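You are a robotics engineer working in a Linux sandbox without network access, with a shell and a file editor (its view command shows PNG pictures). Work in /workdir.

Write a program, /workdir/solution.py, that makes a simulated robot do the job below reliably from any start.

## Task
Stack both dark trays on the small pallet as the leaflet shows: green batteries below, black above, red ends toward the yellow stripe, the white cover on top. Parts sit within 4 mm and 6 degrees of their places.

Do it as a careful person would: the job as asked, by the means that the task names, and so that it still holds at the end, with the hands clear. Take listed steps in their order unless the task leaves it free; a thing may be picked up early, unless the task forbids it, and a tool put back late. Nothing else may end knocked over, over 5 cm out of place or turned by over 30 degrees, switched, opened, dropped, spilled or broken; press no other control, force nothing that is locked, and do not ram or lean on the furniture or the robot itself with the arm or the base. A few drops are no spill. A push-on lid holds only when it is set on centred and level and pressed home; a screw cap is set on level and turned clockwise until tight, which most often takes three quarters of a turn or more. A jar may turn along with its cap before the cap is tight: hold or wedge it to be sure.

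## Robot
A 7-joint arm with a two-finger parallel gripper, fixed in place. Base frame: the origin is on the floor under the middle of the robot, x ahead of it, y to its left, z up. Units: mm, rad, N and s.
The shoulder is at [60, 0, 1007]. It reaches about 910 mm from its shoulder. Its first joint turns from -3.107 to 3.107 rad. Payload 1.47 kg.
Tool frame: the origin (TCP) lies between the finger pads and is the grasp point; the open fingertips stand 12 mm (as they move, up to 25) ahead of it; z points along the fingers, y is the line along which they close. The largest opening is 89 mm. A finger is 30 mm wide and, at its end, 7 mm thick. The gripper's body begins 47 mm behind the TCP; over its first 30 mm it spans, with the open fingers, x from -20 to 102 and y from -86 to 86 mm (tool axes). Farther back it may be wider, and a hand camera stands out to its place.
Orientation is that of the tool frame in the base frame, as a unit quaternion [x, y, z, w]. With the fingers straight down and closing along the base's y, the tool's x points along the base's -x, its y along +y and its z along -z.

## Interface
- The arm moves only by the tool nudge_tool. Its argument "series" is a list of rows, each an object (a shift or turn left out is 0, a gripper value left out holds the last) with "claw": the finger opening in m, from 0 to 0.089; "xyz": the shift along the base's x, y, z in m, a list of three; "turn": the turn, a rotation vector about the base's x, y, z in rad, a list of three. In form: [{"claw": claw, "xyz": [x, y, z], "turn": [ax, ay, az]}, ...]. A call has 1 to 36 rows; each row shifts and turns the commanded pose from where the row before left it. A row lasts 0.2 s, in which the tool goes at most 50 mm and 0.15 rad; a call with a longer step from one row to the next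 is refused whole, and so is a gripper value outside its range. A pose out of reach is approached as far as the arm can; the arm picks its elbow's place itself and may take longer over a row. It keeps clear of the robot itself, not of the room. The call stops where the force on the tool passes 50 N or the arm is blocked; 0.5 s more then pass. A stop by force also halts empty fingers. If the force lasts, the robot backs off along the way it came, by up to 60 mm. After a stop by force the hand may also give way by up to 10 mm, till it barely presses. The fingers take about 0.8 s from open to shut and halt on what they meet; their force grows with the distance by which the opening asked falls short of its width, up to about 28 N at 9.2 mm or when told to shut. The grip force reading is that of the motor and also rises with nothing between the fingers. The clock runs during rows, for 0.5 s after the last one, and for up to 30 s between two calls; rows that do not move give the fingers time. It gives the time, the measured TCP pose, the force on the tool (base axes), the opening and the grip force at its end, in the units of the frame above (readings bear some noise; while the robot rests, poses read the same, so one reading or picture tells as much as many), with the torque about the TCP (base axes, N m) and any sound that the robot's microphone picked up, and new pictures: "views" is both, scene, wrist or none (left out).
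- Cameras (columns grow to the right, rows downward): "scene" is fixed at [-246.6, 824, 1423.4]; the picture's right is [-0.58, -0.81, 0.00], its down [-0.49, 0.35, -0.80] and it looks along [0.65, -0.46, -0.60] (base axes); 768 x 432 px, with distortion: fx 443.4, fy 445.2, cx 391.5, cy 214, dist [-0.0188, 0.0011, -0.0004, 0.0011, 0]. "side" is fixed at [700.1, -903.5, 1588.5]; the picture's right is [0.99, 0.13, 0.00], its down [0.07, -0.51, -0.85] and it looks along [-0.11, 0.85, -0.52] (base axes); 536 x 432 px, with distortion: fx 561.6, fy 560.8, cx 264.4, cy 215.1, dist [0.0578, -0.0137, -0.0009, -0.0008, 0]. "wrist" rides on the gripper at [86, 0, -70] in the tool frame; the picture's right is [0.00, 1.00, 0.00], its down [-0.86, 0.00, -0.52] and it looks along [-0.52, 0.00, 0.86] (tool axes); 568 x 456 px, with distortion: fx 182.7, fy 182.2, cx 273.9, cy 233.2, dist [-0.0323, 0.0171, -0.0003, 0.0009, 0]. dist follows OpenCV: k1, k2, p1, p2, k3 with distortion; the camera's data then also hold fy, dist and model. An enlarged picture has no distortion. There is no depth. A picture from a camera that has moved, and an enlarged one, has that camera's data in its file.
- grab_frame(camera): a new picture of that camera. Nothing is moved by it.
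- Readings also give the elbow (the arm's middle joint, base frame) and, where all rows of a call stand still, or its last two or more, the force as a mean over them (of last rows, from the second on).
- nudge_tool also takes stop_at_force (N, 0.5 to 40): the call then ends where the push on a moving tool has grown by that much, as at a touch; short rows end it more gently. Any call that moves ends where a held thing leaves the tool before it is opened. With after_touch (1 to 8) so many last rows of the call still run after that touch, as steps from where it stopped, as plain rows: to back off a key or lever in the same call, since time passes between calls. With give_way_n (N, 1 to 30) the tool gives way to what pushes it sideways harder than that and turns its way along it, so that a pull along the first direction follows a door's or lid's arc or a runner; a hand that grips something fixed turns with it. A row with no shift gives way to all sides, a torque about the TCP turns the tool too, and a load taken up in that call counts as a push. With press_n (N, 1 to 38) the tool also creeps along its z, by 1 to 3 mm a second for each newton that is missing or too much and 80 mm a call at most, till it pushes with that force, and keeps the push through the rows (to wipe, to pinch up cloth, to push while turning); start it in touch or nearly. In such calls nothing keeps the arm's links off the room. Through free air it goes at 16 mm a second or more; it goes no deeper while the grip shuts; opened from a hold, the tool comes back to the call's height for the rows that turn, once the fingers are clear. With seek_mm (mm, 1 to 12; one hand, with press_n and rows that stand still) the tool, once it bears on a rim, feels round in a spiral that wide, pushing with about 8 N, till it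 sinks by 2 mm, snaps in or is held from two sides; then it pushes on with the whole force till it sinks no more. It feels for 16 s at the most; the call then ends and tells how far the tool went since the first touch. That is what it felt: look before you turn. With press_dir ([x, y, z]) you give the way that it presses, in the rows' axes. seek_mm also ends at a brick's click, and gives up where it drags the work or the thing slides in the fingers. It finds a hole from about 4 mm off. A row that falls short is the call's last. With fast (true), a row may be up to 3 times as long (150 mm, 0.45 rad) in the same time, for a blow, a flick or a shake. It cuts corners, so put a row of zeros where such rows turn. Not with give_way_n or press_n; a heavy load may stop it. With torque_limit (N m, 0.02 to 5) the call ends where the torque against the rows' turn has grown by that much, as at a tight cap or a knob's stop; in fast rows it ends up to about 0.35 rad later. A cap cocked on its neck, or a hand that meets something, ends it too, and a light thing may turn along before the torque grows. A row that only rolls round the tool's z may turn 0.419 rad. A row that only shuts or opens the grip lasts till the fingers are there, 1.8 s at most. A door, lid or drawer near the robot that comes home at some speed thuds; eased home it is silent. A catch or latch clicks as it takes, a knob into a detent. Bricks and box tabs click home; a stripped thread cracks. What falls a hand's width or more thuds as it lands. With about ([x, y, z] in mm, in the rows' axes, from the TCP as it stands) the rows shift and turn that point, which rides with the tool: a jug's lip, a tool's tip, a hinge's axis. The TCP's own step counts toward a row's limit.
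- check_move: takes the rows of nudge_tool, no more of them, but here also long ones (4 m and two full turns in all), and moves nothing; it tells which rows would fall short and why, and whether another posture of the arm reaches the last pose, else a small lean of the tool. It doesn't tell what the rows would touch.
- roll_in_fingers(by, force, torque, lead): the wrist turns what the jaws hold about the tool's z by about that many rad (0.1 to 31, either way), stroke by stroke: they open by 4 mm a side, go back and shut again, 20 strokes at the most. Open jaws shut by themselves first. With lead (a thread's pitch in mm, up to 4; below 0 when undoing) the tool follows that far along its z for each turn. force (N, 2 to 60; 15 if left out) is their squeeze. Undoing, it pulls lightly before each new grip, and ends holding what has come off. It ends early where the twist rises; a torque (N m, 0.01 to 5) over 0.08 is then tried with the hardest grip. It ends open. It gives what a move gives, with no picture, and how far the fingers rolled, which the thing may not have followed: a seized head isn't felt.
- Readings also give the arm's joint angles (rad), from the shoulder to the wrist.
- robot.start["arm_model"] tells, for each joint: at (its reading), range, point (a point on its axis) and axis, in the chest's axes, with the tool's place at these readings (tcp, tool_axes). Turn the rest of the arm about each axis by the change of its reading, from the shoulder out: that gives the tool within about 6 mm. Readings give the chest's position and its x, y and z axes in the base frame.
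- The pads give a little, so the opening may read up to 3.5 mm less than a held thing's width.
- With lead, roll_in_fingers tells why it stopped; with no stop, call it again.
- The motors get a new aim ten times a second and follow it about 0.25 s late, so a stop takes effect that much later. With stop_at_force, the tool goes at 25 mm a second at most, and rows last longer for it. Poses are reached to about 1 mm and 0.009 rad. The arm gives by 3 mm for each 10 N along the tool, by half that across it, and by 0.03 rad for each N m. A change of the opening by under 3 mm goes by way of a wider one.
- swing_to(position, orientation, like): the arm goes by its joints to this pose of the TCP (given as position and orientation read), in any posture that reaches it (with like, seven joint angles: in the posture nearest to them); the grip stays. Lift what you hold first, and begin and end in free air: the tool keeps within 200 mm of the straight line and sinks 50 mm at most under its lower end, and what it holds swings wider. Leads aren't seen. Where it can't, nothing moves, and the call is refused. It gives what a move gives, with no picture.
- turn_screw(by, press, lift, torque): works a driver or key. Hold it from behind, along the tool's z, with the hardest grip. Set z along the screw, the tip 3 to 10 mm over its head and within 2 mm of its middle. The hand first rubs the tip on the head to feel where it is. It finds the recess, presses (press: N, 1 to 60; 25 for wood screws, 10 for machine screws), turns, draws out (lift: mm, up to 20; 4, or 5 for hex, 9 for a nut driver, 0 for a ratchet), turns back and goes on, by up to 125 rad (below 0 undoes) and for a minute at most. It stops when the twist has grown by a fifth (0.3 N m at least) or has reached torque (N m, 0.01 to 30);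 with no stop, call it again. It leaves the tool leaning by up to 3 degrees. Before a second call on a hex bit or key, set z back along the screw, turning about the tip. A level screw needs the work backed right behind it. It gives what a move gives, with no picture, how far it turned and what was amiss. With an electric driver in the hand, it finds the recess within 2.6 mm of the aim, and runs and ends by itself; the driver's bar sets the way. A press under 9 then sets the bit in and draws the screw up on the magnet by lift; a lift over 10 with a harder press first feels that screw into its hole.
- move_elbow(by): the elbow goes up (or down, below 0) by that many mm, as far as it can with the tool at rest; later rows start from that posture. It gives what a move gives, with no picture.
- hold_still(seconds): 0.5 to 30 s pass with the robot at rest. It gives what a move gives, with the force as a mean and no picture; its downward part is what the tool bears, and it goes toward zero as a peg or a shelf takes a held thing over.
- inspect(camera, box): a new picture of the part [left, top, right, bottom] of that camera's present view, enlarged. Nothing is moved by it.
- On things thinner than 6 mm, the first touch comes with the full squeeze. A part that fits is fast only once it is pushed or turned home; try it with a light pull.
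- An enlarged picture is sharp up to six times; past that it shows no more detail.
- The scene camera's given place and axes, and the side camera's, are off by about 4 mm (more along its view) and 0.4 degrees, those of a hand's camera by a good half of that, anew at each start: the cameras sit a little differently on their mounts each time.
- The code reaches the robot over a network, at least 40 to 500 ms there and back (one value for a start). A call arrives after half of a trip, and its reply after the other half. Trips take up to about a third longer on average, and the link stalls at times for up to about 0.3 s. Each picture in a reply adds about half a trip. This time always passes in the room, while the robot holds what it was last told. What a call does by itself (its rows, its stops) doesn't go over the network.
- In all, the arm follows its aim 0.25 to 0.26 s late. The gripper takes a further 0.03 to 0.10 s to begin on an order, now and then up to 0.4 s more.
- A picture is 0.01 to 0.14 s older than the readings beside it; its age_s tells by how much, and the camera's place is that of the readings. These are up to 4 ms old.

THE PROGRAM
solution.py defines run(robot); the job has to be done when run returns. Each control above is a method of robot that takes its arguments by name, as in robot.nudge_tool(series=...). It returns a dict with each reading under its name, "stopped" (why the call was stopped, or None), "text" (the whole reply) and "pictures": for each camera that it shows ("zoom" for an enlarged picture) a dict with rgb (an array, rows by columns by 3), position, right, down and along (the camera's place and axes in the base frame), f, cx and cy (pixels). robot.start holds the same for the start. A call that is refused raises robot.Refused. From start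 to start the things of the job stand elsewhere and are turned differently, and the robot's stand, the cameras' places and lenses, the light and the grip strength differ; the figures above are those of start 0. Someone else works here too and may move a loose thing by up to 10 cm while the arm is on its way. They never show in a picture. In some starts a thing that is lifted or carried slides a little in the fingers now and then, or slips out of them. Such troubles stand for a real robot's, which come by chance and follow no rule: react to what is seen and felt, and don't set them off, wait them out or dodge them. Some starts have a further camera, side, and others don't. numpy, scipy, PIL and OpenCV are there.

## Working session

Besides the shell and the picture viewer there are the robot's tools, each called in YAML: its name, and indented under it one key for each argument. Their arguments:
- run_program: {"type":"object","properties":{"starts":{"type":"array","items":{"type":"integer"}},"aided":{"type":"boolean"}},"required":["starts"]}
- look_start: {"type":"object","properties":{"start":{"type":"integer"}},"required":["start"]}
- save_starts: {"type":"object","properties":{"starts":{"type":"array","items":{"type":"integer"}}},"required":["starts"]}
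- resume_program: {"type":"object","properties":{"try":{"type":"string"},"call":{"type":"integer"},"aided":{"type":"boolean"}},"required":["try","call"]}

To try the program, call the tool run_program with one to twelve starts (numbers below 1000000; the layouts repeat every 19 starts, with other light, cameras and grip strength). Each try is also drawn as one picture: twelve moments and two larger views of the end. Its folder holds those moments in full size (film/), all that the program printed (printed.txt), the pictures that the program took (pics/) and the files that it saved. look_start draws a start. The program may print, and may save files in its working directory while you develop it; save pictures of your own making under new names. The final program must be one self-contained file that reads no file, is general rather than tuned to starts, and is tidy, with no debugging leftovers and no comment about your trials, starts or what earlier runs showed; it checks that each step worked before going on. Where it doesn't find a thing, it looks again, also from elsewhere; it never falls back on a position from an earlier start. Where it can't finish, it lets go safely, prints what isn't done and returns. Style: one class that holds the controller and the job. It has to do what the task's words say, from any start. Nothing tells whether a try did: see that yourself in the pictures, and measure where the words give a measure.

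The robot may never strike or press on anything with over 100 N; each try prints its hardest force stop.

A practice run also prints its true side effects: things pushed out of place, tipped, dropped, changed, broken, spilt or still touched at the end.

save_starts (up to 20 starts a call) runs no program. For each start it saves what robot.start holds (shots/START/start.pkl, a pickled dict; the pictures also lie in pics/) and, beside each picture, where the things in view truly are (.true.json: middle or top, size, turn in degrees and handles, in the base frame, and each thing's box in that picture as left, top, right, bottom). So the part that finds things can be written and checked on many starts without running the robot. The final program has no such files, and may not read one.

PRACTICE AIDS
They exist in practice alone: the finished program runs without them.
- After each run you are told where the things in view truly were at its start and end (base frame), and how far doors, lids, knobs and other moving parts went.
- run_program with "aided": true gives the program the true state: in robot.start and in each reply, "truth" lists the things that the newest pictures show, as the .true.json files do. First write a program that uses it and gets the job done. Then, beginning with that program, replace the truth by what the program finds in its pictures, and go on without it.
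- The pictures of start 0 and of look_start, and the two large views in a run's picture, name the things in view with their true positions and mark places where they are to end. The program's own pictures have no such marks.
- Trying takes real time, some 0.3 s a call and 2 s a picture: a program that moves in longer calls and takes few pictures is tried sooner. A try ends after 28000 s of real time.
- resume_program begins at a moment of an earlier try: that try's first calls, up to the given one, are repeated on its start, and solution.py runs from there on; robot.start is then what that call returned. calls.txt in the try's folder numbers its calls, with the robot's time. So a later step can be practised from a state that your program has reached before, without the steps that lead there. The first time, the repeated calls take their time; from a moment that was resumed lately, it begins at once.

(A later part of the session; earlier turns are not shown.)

run_program:
  starts: [122,123,124,125,126,127,128,129,130,131,132,135]

```text
start 122: the program ran to its end; ended at 731 s after 374 calls; force stops 0; side effects: none; picture: runs/019_start122/film.png
truly, at the start (base frame, mm): dark pocket tray middle [365.0, 559.0, 780.0], turned 142.0 degrees; slim green battery middle [241.0, 297.0, 769.0], turned -129.0 degrees; slim green battery middle [291.0, 470.0, 769.0], turned -35.0 degrees; slim green battery middle [199.0, 367.0, 769.0], turned -145.0 degrees; slim green battery middle [167.0, 554.0, 769.0], turned -90.0 degrees; dark pocket tray middle [804.0, 149.0, 780.0], turned 89.0 degrees; slim black battery middle [725.0, -133.0, 769.0], turned -138.0 degrees; slim black battery middle [572.0, 50.0, 769.0], turned 21.0 degrees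; slim black battery middle [605.0, -33.0, 769.0], turned -165.0 degrees; slim black battery middle [706.0, -58.0, 769.0], turned 42.0 degrees; stack cover middle [439.0, 196.0, 759.0], turned -45.0 degrees
truly, at the end (base frame, mm): dark pocket tray middle [549.0, 337.0, 820.0], turned 135.0 degrees; slim green battery middle [566.0, 319.0, 821.0], turned 45.0 degrees; slim green battery middle [496.0, 390.0, 821.0], turned 44.0 degrees; slim green battery middle [531.0, 356.0, 821.0], turned 45.0 degrees; slim green battery middle [602.0, 284.0, 821.0], turned 45.0 degrees; dark pocket tray middle [549.0, 337.0, 893.0], turned 135.0 degrees; slim black battery middle [567.0, 318.0, 894.0], turned 45.0 degrees; slim black battery middle [496.0, 391.0, 894.0], turned 45.0 degrees; slim black battery middle [602.0, 283.0, 894.0], turned 45.0 degrees; slim black battery middle [531.0, 354.0, 894.0], turned 45.0 degrees; stack cover middle [549.0, 335.0, 945.0], turned -45.0 degrees; small pallet middle [549.0, 336.0, 763.0], turned -45.0 degrees
Setback with the green batteries: it slipped out of the fingers
The stack is complete.

start 123: the program ran to its end; ended at 649 s after 340 calls; force stops 0; side effects: none; picture: runs/019_start123/film.png
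truly, at the start (base frame, mm): dark pocket tray middle [335.0, 649.0, 780.0], turned -45.0 degrees; slim green battery middle [341.0, 368.0, 769.0], turned 50.0 degrees; slim green battery middle [324.0, 472.0, 769.0], turned 77.0 degrees; slim green battery middle [199.0, 420.0, 769.0], turned 46.0 degrees; slim green battery middle [216.0, 526.0, 769.0], turned 137.0 degrees; dark pocket tray middle [825.0, 140.0, 780.0], turned -6.0 degrees; slim black battery middle [529.0, 72.0, 769.0], turned 53.0 degrees; slim black battery middle [771.0, -90.0, 769.0], turned 47.0 degrees; slim black battery middle [612.0, 25.0, 769.0], turned -10.0 degrees; slim black battery middle [640.0, -64.0, 769.0], turned 49.0 degrees; stack cover middle [409.0, 201.0, 759.0], turned -52.0 degrees; small pallet middle [548.0, 336.0, 763.0], turned -45.0 degrees
truly, at the end (base frame, mm): dark pocket tray middle [549.0, 338.0, 820.0], turned -45.0 degrees; slim green battery middle [496.0, 391.0, 821.0], turned 45.0 degrees; slim green battery middle [532.0, 356.0, 821.0], turned 45.0 degrees; slim green battery middle [566.0, 320.0, 821.0], turned 45.0 degrees; slim green battery middle [602.0, 285.0, 821.0], turned 45.0 degrees; dark pocket tray middle [548.0, 338.0, 893.0], turned -45.0 degrees; slim black battery middle [496.0, 392.0, 894.0], turned 45.0 degrees; slim black battery middle [601.0, 285.0, 894.0], turned 45.0 degrees; slim black battery middle [531.0, 356.0, 894.0], turned 45.0 degrees; slim black battery middle [566.0, 320.0, 894.0], turned 45.0 degrees; stack cover middle [548.0, 337.0, 945.0], turned -45.0 degrees; small pallet middle [548.0, 336.0, 763.0], turned -45.0 degrees; leaflet middle [722.0, 550.0, 873.0], turned -45.0 degrees
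The stack is complete.

start 124: the program ran to its end; ended at 814 s after 347 calls; force stops 0; side effects: none; picture: runs/019_start124/film.png
truly, at the start (base frame, mm): dark pocket tray middle [388.0, 682.0, 780.0], turned 22.0 degrees; slim green battery middle [333.0, 429.0, 769.0], turned -43.0 degrees; slim green battery middle [146.0, 473.0, 769.0], turned 129.0 degrees; slim green battery middle [225.0, 413.0, 769.0], turned 18.0 degrees; slim green battery middle [262.0, 292.0, 769.0], turned 52.0 degrees; dark pocket tray middle [846.0, 140.0, 780.0], turned -129.0 degrees; slim black battery middle [572.0, -21.0, 769.0], turned -16.0 degrees; slim black battery middle [607.0, 106.0, 769.0], turned 30.0 degrees; slim black battery middle [757.0, -30.0, 769.0], turned -45.0 degrees; slim black battery middle [676.0, -91.0, 769.0], turned -113.0 degrees; stack cover middle [416.0, 216.0, 759.0], turned -45.0 degrees; small pallet middle [548.0, 336.0, 763.0], turned -45.0 degrees
truly, at the end (base frame, mm): dark pocket tray middle [548.0, 336.0, 820.0], turned -45.0 degrees; slim green battery middle [565.0, 319.0, 821.0], turned 45.0 degrees; slim green battery middle [601.0, 284.0, 821.0], turned 45.0 degrees; slim green battery middle [530.0, 355.0, 821.0], turned 45.0 degrees; slim green battery middle [496.0, 390.0, 821.0], turned 45.0 degrees; dark pocket tray middle [548.0, 336.0, 893.0], turned -45.0 degrees; slim black battery middle [531.0, 355.0, 894.0], turned 44.0 degrees; slim black battery middle [496.0, 390.0, 894.0], turned 45.0 degrees; slim black battery middle [566.0, 319.0, 894.0], turned 44.0 degrees; slim black battery middle [601.0, 282.0, 894.0], turned 45.0 degrees; stack cover middle [548.0, 335.0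, 945.0], turned -45.0 degrees; small pallet middle [548.0, 336.0, 763.0], turned -45.0 degrees
Setback with the green batteries: it slipped out of the fingers
The stack is complete.

start 125: the program ran to its end; ended at 811 s after 349 calls; force stops 0; side effects: none; picture: runs/019_start125/film.png
truly, at the start (base frame, mm): dark pocket tray middle [385.0, 613.0, 780.0], turned 63.0 degrees; slim green battery middle [116.0, 635.0, 769.0], turned 19.0 degrees; slim green battery middle [262.0, 390.0, 769.0], turned 4.0 degrees; slim green battery middle [148.0, 495.0, 769.0], turned 143.0 degrees; slim green battery middle [44.0, 486.0, 769.0], turned -80.0 degrees; dark pocket tray middle [813.0, 124.0, 780.0], turned -128.0 degrees; slim black battery middle [532.0, 64.0, 769.0], turned 51.0 degrees; slim black battery middle [658.0, 205.0, 769.0], turned -53.0 degrees; slim black battery middle [633.0, 31.0, 769.0], turned -144.0 degrees; slim black battery middle [666.0, -83.0, 769.0], turned 59.0 degrees; stack cover middle [426.0, 195.0, 759.0], turned -59.0 degrees
truly, at the end (base frame, mm): dark pocket tray middle [513.0, 372.0, 820.0], turned -45.0 degrees; slim green battery middle [531.0, 355.0, 821.0], turned 46.0 degrees; slim green battery middle [460.0, 425.0, 821.0], turned 45.0 degrees; slim green battery middle [496.0, 390.0, 821.0], turned 45.0 degrees; slim green battery middle [567.0, 319.0, 821.0], turned 45.0 degrees; dark pocket tray middle [513.0, 372.0, 893.0], turned -45.0 degrees; slim black battery middle [496.0, 390.0, 894.0], turned 45.0 degrees; slim black battery middle [460.0, 424.0, 894.0], turned 45.0 degrees; slim black battery middle [566.0, 319.0, 894.0], turned 45.0 degrees; slim black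 battery middle [531.0, 355.0, 894.0], turned 45.0 degrees; stack cover middle [513.0, 371.0, 945.0], turned -45.0 degrees; small pallet middle [513.0, 371.0, 763.0], turned -45.0 degrees
Setback with the lower tray: it is no longer where it was seen
The stack is complete.

start 126: the program ran to its end; ended at 626 s after 314 calls; force stops 0; side effects: none; picture: runs/019_start126/film.png
truly, at the start (base frame, mm): dark pocket tray middle [294.0, 588.0, 780.0], turned 29.0 degrees; slim green battery middle [205.0, 352.0, 769.0], turned 64.0 degrees; slim green battery middle [71.0, 443.0, 769.0], turned -71.0 degrees; slim green battery middle [181.0, 719.0, 769.0], turned -173.0 degrees; slim green battery middle [42.0, 622.0, 769.0], turned 178.0 degrees; dark pocket tray middle [788.0, 119.0, 780.0], turned -44.0 degrees; slim black battery middle [421.0, 114.0, 769.0], turned 66.0 degrees; slim black battery middle [633.0, 89.0, 769.0], turned -57.0 degrees; slim black battery middle [499.0, 52.0, 769.0], turned -136.0 degrees; slim black battery middle [435.0, -7.0, 769.0], turned -53.0 degrees; stack cover middle [304.0, 230.0, 759.0], turned -48.0 degrees; small pallet middle [442.0, 371.0, 763.0], turned -45.0 degrees
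truly, at the end (base frame, mm): dark pocket tray middle [442.0, 371.0, 820.0], turned -45.0 degrees; slim green battery middle [389.0, 425.0, 821.0], turned 46.0 degrees; slim green battery middle [460.0, 354.0, 821.0], turned 45.0 degrees; slim green battery middle [495.0, 319.0, 821.0], turned 45.0 degrees; slim green battery middle [425.0, 389.0, 821.0], turned 45.0 degrees; dark pocket tray middle [441.0, 371.0, 893.0], turned -45.0 degrees; slim black battery middle [389.0, 424.0, 894.0], turned 44.0 degrees; slim black battery middle [423.0, 388.0, 894.0], turned 45.0 degrees; slim black battery middle [459.0, 354.0, 894.0], turned 45.0 degrees; slim black battery middle [495.0, 318.0, 894.0], turned 45.0 degrees; stack cover middle [441.0, 371.0, 945.0], turned 135.0 degrees; small pallet middle [442.0, 371.0, 763.0], turned -45.0 degrees
The stack is complete.

start 127: the program ran to its end; ended at 957 s after 494 calls; force stops 0; side effects: none; picture: runs/019_start127/film.png
truly, at the start (base frame, mm): dark pocket tray middle [419.0, 688.0, 780.0], turned 67.0 degrees; slim green battery middle [345.0, 408.0, 769.0], turned 93.0 degrees; slim green battery middle [238.0, 342.0, 769.0], turned -150.0 degrees; slim green battery middle [204.0, 427.0, 769.0], turned -152.0 degrees; slim green battery middle [101.0, 534.0, 769.0], turned -38.0 degrees; dark pocket tray middle [820.0, 112.0, 780.0], turned -157.0 degrees; slim black battery middle [564.0, 97.0, 769.0], turned 29.0 degrees; slim black battery middle [624.0, -12.0, 769.0], turned -21.0 degrees; slim black battery middle [507.0, 10.0, 769.0], turned -54.0 degrees; slim black battery middle [720.0, -132.0, 769.0], turned 106.0 degrees; stack cover middle [436.0, 202.0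, 759.0], turned -42.0 degrees
truly, at the end (base frame, mm): dark pocket tray middle [548.0, 336.0, 893.0], turned -45.0 degrees; slim green battery middle [495.0, 389.0, 821.0], turned 45.0 degrees; slim green battery middle [601.0, 283.0, 821.0], turned 45.0 degrees; slim green battery middle [529.0, 353.0, 821.0], turned 45.0 degrees; slim green battery middle [565.0, 318.0, 821.0], turned 45.0 degrees; dark pocket tray middle [547.0, 335.0, 820.0], turned 135.0 degrees; slim black battery middle [494.0, 388.0, 894.0], turned 45.0 degrees; slim black battery middle [566.0, 318.0, 894.0], turned 45.0 degrees; slim black battery middle [530.0, 353.0, 894.0], turned 45.0 degrees; slim black battery middle [600.0, 282.0, 894.0], turned 45.0 degrees; stack cover middle [547.0, 335.0, 945.0], turned -45.0 degrees; small pallet middle [548.0, 336.0, 763.0], turned -45.0 degrees; leaflet middle [714.0, 508.0, 873.0], turned -41.0 degrees
Setback with the black batteries: it slipped out of the fingers
Setback with the black batteries: it slipped out of the fingers
The stack is complete.

start 128: the program ran to its end; ended at 886 s after 424 calls; force stops 0; side effects: none; picture: runs/019_start128/film.png
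truly, at the start (base frame, mm): dark pocket tray middle [364.0, 610.0, 780.0], turned 53.0 degrees; slim green battery middle [483.0, 522.0, 769.0], turned 60.0 degrees; slim green battery middle [258.0, 438.0, 769.0], turned -121.0 degrees; slim green battery middle [150.0, 625.0, 769.0], turned -149.0 degrees; slim green battery middle [124.0, 506.0, 769.0], turned 167.0 degrees; dark pocket tray middle [829.0, 114.0, 780.0], turned -109.0 degrees; slim black battery middle [610.0, 134.0, 769.0], turned 54.0 degrees; slim black battery middle [558.0, 63.0, 769.0], turned -56.0 degrees; slim black battery middle [705.0, -29.0, 769.0], turned -95.0 degrees; slim black battery middle [625.0, -98.0, 769.0], turned 142.0 degrees; stack cover middle [365.0, 246.0, 759.0], turned -49.0 degrees; small pallet middle [548.0, 336.0, 763.0], turned -45.0 degrees
truly, at the end (base frame, mm): dark pocket tray middle [548.0, 337.0, 820.0], turned -45.0 degrees; slim green battery middle [495.0, 392.0, 821.0], turned 45.0 degrees; slim green battery middle [601.0, 283.0, 821.0], turned 45.0 degrees; slim green battery middle [566.0, 320.0, 821.0], turned 45.0 degrees; slim green battery middle [530.0, 354.0, 821.0], turned 45.0 degrees; dark pocket tray middle [548.0, 337.0, 893.0], turned -45.0 degrees; slim black battery middle [495.0, 390.0, 894.0], turned 45.0 degrees; slim black battery middle [531.0, 355.0, 894.0], turned 45.0 degrees; slim black battery middle [565.0, 319.0, 894.0], turned 45.0 degrees; slim black battery middle [601.0, 285.0, 894.0], turned 45.0 degrees; stack cover middle [548.0, 335.0, 945.0], turned -45.0 degrees; small pallet middle [548.0, 336.0, 763.0], turned -45.0 degrees
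Setback with the green batteries: it slipped out of the fingers
The stack is complete.

start 129: the program ran to its end; ended at 767 s after 399 calls; force stops 0; side effects: none; picture: runs/019_start129/film.png
truly, at the start (base frame, mm): dark pocket tray middle [696.0, 263.0, 780.0], turned -79.0 degrees; slim green battery middle [513.0, 191.0, 769.0], turned 43.0 degrees; slim green battery middle [390.0, 172.0, 769.0], turned -99.0 degrees; slim green battery middle [397.0, 331.0, 769.0], turned -31.0 degrees; slim green battery middle [530.0, 368.0, 769.0], turned -140.0 degrees; dark pocket tray middle [699.0, -378.0, 780.0], turned 79.0 degrees; slim black battery middle [471.0, -349.0, 769.0], turned 0.0 degrees; slim black battery middle [439.0, -220.0, 769.0], turned -37.0 degrees; slim black battery middle [524.0, -503.0, 769.0], turned 88.0 degrees; slim black battery middle [407.0, -428.0, 769.0], turned -139.0 degrees; stack cover middle [432.0, -13.0, 759.0], turned -98.0 degrees; small pallet middle [625.0, -50.0, 763.0], turned -90.0 degrees
truly, at the end (base frame, mm): dark pocket tray middle [625.0, -49.0, 820.0], turned -90.0 degrees; slim green battery middle [624.0, 26.0, 821.0], turned 0.0 degrees; slim green battery middle [626.0, -24.0, 821.0], turned 0.0 degrees; slim green battery middle [625.0, -74.0, 821.0], turned 0.0 degrees; slim green battery middle [625.0, -124.0, 821.0], turned 0.0 degrees; dark pocket tray middle [625.0, -49.0, 893.0], turned 90.0 degrees; slim black battery middle [626.0, -24.0, 894.0], turned 0.0 degrees; slim black battery middle [625.0, 26.0, 894.0], turned 0.0 degrees; slim black battery middle [625.0, -125.0, 894.0], turned 0.0 degrees; slim black battery middle [625.0, -74.0,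 894.0], turned 0.0 degrees; stack cover middle [624.0, -50.0, 945.0], turned 90.0 degrees; small pallet middle [625.0, -50.0, 763.0], turned -90.0 degrees
Setback with the green batteries: it slipped out of the fingers
Setback with the green batteries: it slipped out of the fingers
The stack is complete.

start 130: the program ran to its end; ended at 728 s after 342 calls; force stops 0; side effects: none; picture: runs/019_start130/film.png
truly, at the start (base frame, mm): dark pocket tray middle [205.0, 698.0, 780.0], turned 137.0 degrees; slim green battery middle [135.0, 445.0, 769.0], turned 76.0 degrees; slim green battery middle [191.0, 394.0, 769.0], turned -142.0 degrees; slim green battery middle [-18.0, 609.0, 769.0], turned -126.0 degrees; slim green battery middle [39.0, 539.0, 769.0], turned 57.0 degrees; dark pocket tray middle [704.0, 261.0, 780.0], turned 5.0 degrees; slim black battery middle [445.0, 192.0, 769.0], turned -73.0 degrees; slim black battery middle [385.0, 137.0, 769.0], turned -40.0 degrees; slim black battery middle [497.0, 83.0, 769.0], turned 27.0 degrees; slim black battery middle [584.0, 61.0, 769.0], turned 37.0 degrees; stack cover middle [310.0, 310.0, 759.0], turned -45.0 degrees; small pallet middle [442.0, 442.0, 763.0], turned -45.0 degrees
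truly, at the end (base frame, mm): dark pocket tray middle [443.0, 443.0, 893.0], turned 135.0 degrees; slim green battery middle [389.0, 495.0, 821.0], turned 45.0 degrees; slim green battery middle [460.0, 424.0, 821.0], turned 45.0 degrees; slim green battery middle [495.0, 390.0, 821.0], turned 45.0 degrees; slim green battery middle [425.0, 460.0, 821.0], turned 45.0 degrees; dark pocket tray middle [442.0, 442.0, 820.0], turned -45.0 degrees; slim black battery middle [389.0, 496.0, 894.0], turned 45.0 degrees; slim black battery middle [425.0, 461.0, 894.0], turned 45.0 degrees; slim black battery middle [461.0, 425.0, 894.0], turned 45.0 degrees; slim black battery middle [496.0, 391.0, 894.0], turned 45.0 degrees; stack cover middle [443.0, 442.0, 945.0], turned -45.0 degrees; small pallet middle [442.0, 442.0, 763.0], turned -45.0 degrees; leaflet middle [616.0, 695.0, 873.0], turned -46.0 degrees
The stack is complete.

start 131: the program ran to its end; ended at 606 s after 330 calls; force stops 0; side effects: none; picture: runs/019_start131/film.png
truly, at the start (base frame, mm): dark pocket tray middle [709.0, 373.0, 780.0], turned 106.0 degrees; slim green battery middle [376.0, 340.0, 769.0], turned -121.0 degrees; slim green battery middle [333.0, 249.0, 769.0], turned 15.0 degrees; slim green battery middle [300.0, 484.0, 769.0], turned 135.0 degrees; slim green battery middle [434.0, 463.0, 769.0], turned 132.0 degrees; dark pocket tray middle [553.0, -273.0, 780.0], turned -87.0 degrees; slim black battery middle [397.0, -172.0, 769.0], turned 11.0 degrees; slim black battery middle [252.0, -223.0, 769.0], turned 82.0 degrees; slim black battery middle [505.0, -451.0, 769.0], turned 93.0 degrees; slim black battery middle [385.0, -404.0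, 769.0], turned 112.0 degrees; stack cover middle [341.0, 40.0, 759.0], turned -85.0 degrees; small pallet middle [525.0, 50.0, 763.0], turned -90.0 degrees; leaflet middle [780.0, -29.0, 873.0], turned -84.0 degrees
truly, at the end (base frame, mm): dark pocket tray middle [525.0, 50.0, 893.0], turned 90.0 degrees; slim green battery middle [527.0, -24.0, 821.0], turned 1.0 degrees; slim green battery middle [525.0, 125.0, 821.0], turned 0.0 degrees; slim green battery middle [527.0, 25.0, 821.0], turned 1.0 degrees; slim green battery middle [527.0, 75.0, 821.0], turned 0.0 degrees; dark pocket tray middle [526.0, 50.0, 820.0], turned -90.0 degrees; slim black battery middle [524.0, 125.0, 894.0], turned 0.0 degrees; slim black battery middle [526.0, 75.0, 894.0], turned 1.0 degrees; slim black battery middle [526.0, 24.0, 894.0], turned 1.0 degrees; slim black battery middle [526.0, -25.0, 894.0], turned 0.0 degrees; stack cover middle [526.0, 51.0, 945.0], turned -90.0 degrees; leaflet middle [780.0, -29.0, 873.0], turned -84.0 degrees; small pallet middle [525.0, 50.0, 763.0], turned -90.0 degrees
The stack is complete.

start 132: the program ran to its end; ended at 874 s after 426 calls; force stops 0; side effects: none; picture: runs/019_start132/film.png
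truly, at the start (base frame, mm): dark pocket tray middle [353.0, 623.0, 780.0], turned 93.0 degrees; slim green battery middle [255.0, 394.0, 769.0], turned -48.0 degrees; slim green battery middle [336.0, 328.0, 769.0], turned -133.0 degrees; slim green battery middle [173.0, 471.0, 769.0], turned 51.0 degrees; slim green battery middle [89.0, 586.0, 769.0], turned 17.0 degrees; dark pocket tray middle [862.0, 102.0, 780.0], turned 82.0 degrees; slim black battery middle [608.0, 123.0, 769.0], turned -107.0 degrees; slim black battery middle [740.0, 240.0, 769.0], turned 51.0 degrees; slim black battery middle [544.0, 39.0, 769.0], turned -30.0 degrees; slim black battery middle [686.0, -70.0, 769.0], turned 137.0 degrees; stack cover middle [410.0, 181.0, 759.0], turned 147.0 degrees; small pallet middle [548.0, 336.0, 763.0], turned -45.0 degrees; leaflet middle [716.0, 600.0, 873.0], turned -45.0 degrees
truly, at the end (base frame, mm): dark pocket tray middle [549.0, 336.0, 820.0], turned 135.0 degrees; slim green battery middle [496.0, 390.0, 821.0], turned 45.0 degrees; slim green battery middle [603.0, 283.0, 821.0], turned 45.0 degrees; slim green battery middle [531.0, 354.0, 821.0], turned 44.0 degrees; slim green battery middle [567.0, 319.0, 821.0], turned 45.0 degrees; dark pocket tray middle [549.0, 337.0, 893.0], turned 135.0 degrees; slim black battery middle [496.0, 390.0, 894.0], turned 45.0 degrees; slim black battery middle [531.0, 354.0, 894.0], turned 45.0 degrees; slim black battery middle [566.0, 320.0, 894.0], turned 45.0 degrees; slim black battery middle [601.0, 283.0, 894.0], turned 45.0 degrees; stack cover middle [548.0, 335.0, 945.0], turned 135.0 degrees; small pallet middle [548.0, 336.0, 763.0], turned -45.0 degrees
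Setback with the black batteries: it slipped out of the fingers
The stack is complete.

start 135: the program ran to its end; ended at 635 s after 326 calls; force stops 0; side effects: none; picture: runs/019_start135/film.png
truly, at the start (base frame, mm): dark pocket tray middle [325.0, 752.0, 780.0], turned -28.0 degrees; slim green battery middle [310.0, 415.0, 769.0], turned 87.0 degrees; slim green battery middle [400.0, 535.0, 769.0], turned -120.0 degrees; slim green battery middle [195.0, 515.0, 769.0], turned 124.0 degrees; slim green battery middle [256.0, 631.0, 769.0], turned -29.0 degrees; dark pocket tray middle [816.0, 248.0, 780.0], turned -50.0 degrees; slim black battery middle [582.0, 178.0, 769.0], turned 42.0 degrees; slim black battery middle [631.0, 162.0, 769.0], turned 42.0 degrees; slim black battery middle [760.0, 108.0, 769.0], turned 160.0 degrees; slim black battery middle [753.0, -31.0, 769.0], turned -110.0 degrees; stack cover middle [464.0, 302.0, 759.0], turned -40.0 degrees; small pallet middle [583.0, 442.0, 763.0], turned -45.0 degrees
truly, at the end (base frame, mm): dark pocket tray middle [584.0, 441.0, 893.0], turned -45.0 degrees; slim green battery middle [531.0, 494.0, 821.0], turned 44.0 degrees; slim green battery middle [636.0, 387.0, 821.0], turned 45.0 degrees; slim green battery middle [565.0, 458.0, 821.0], turned 45.0 degrees; slim green battery middle [601.0, 423.0, 821.0], turned 45.0 degrees; dark pocket tray middle [583.0, 441.0, 820.0], turned -45.0 degrees; slim black battery middle [602.0, 423.0, 894.0], turned 45.0 degrees; slim black battery middle [637.0, 389.0, 894.0], turned 45.0 degrees; slim black battery middle [566.0, 459.0, 894.0], turned 45.0 degrees; slim black battery middle [531.0, 494.0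, 894.0], turned 45.0 degrees; stack cover middle [583.0, 442.0, 945.0], turned -45.0 degrees; small pallet middle [583.0, 442.0, 763.0], turned -45.0 degrees
The stack is complete.
```

```bash
cd /workdir && ls && cat build.sh && wc -l src/* && diff -r src src_c7 && echo same
```

```text
MUJOCO_LOG.TXT
build.sh
dev
pics
runs
shots
solution.py
src
src_c4
src_c5
src_c7
start0
trace.txt
v
#!/bin/bash
# build.sh clean | dev [extra files]
cd /workdir
cat src/a_geometry.py src/b_vision.py src/c_paths.py src/d_grasps.py src/e_job.py > solution.py
if [ "$1" != clean ]; then shift; cat dev/recorder.py dev/trace.py "$@" >> solution.py; fi
python3 -c "import ast;ast.parse(open('solution.py').read())"; wc -l solution.py
  228 src/a_geometry.py
  439 src/b_vision.py
  130 src/c_paths.py
  141 src/d_grasps.py
  645 src/e_job.py
 1583 total
same
```

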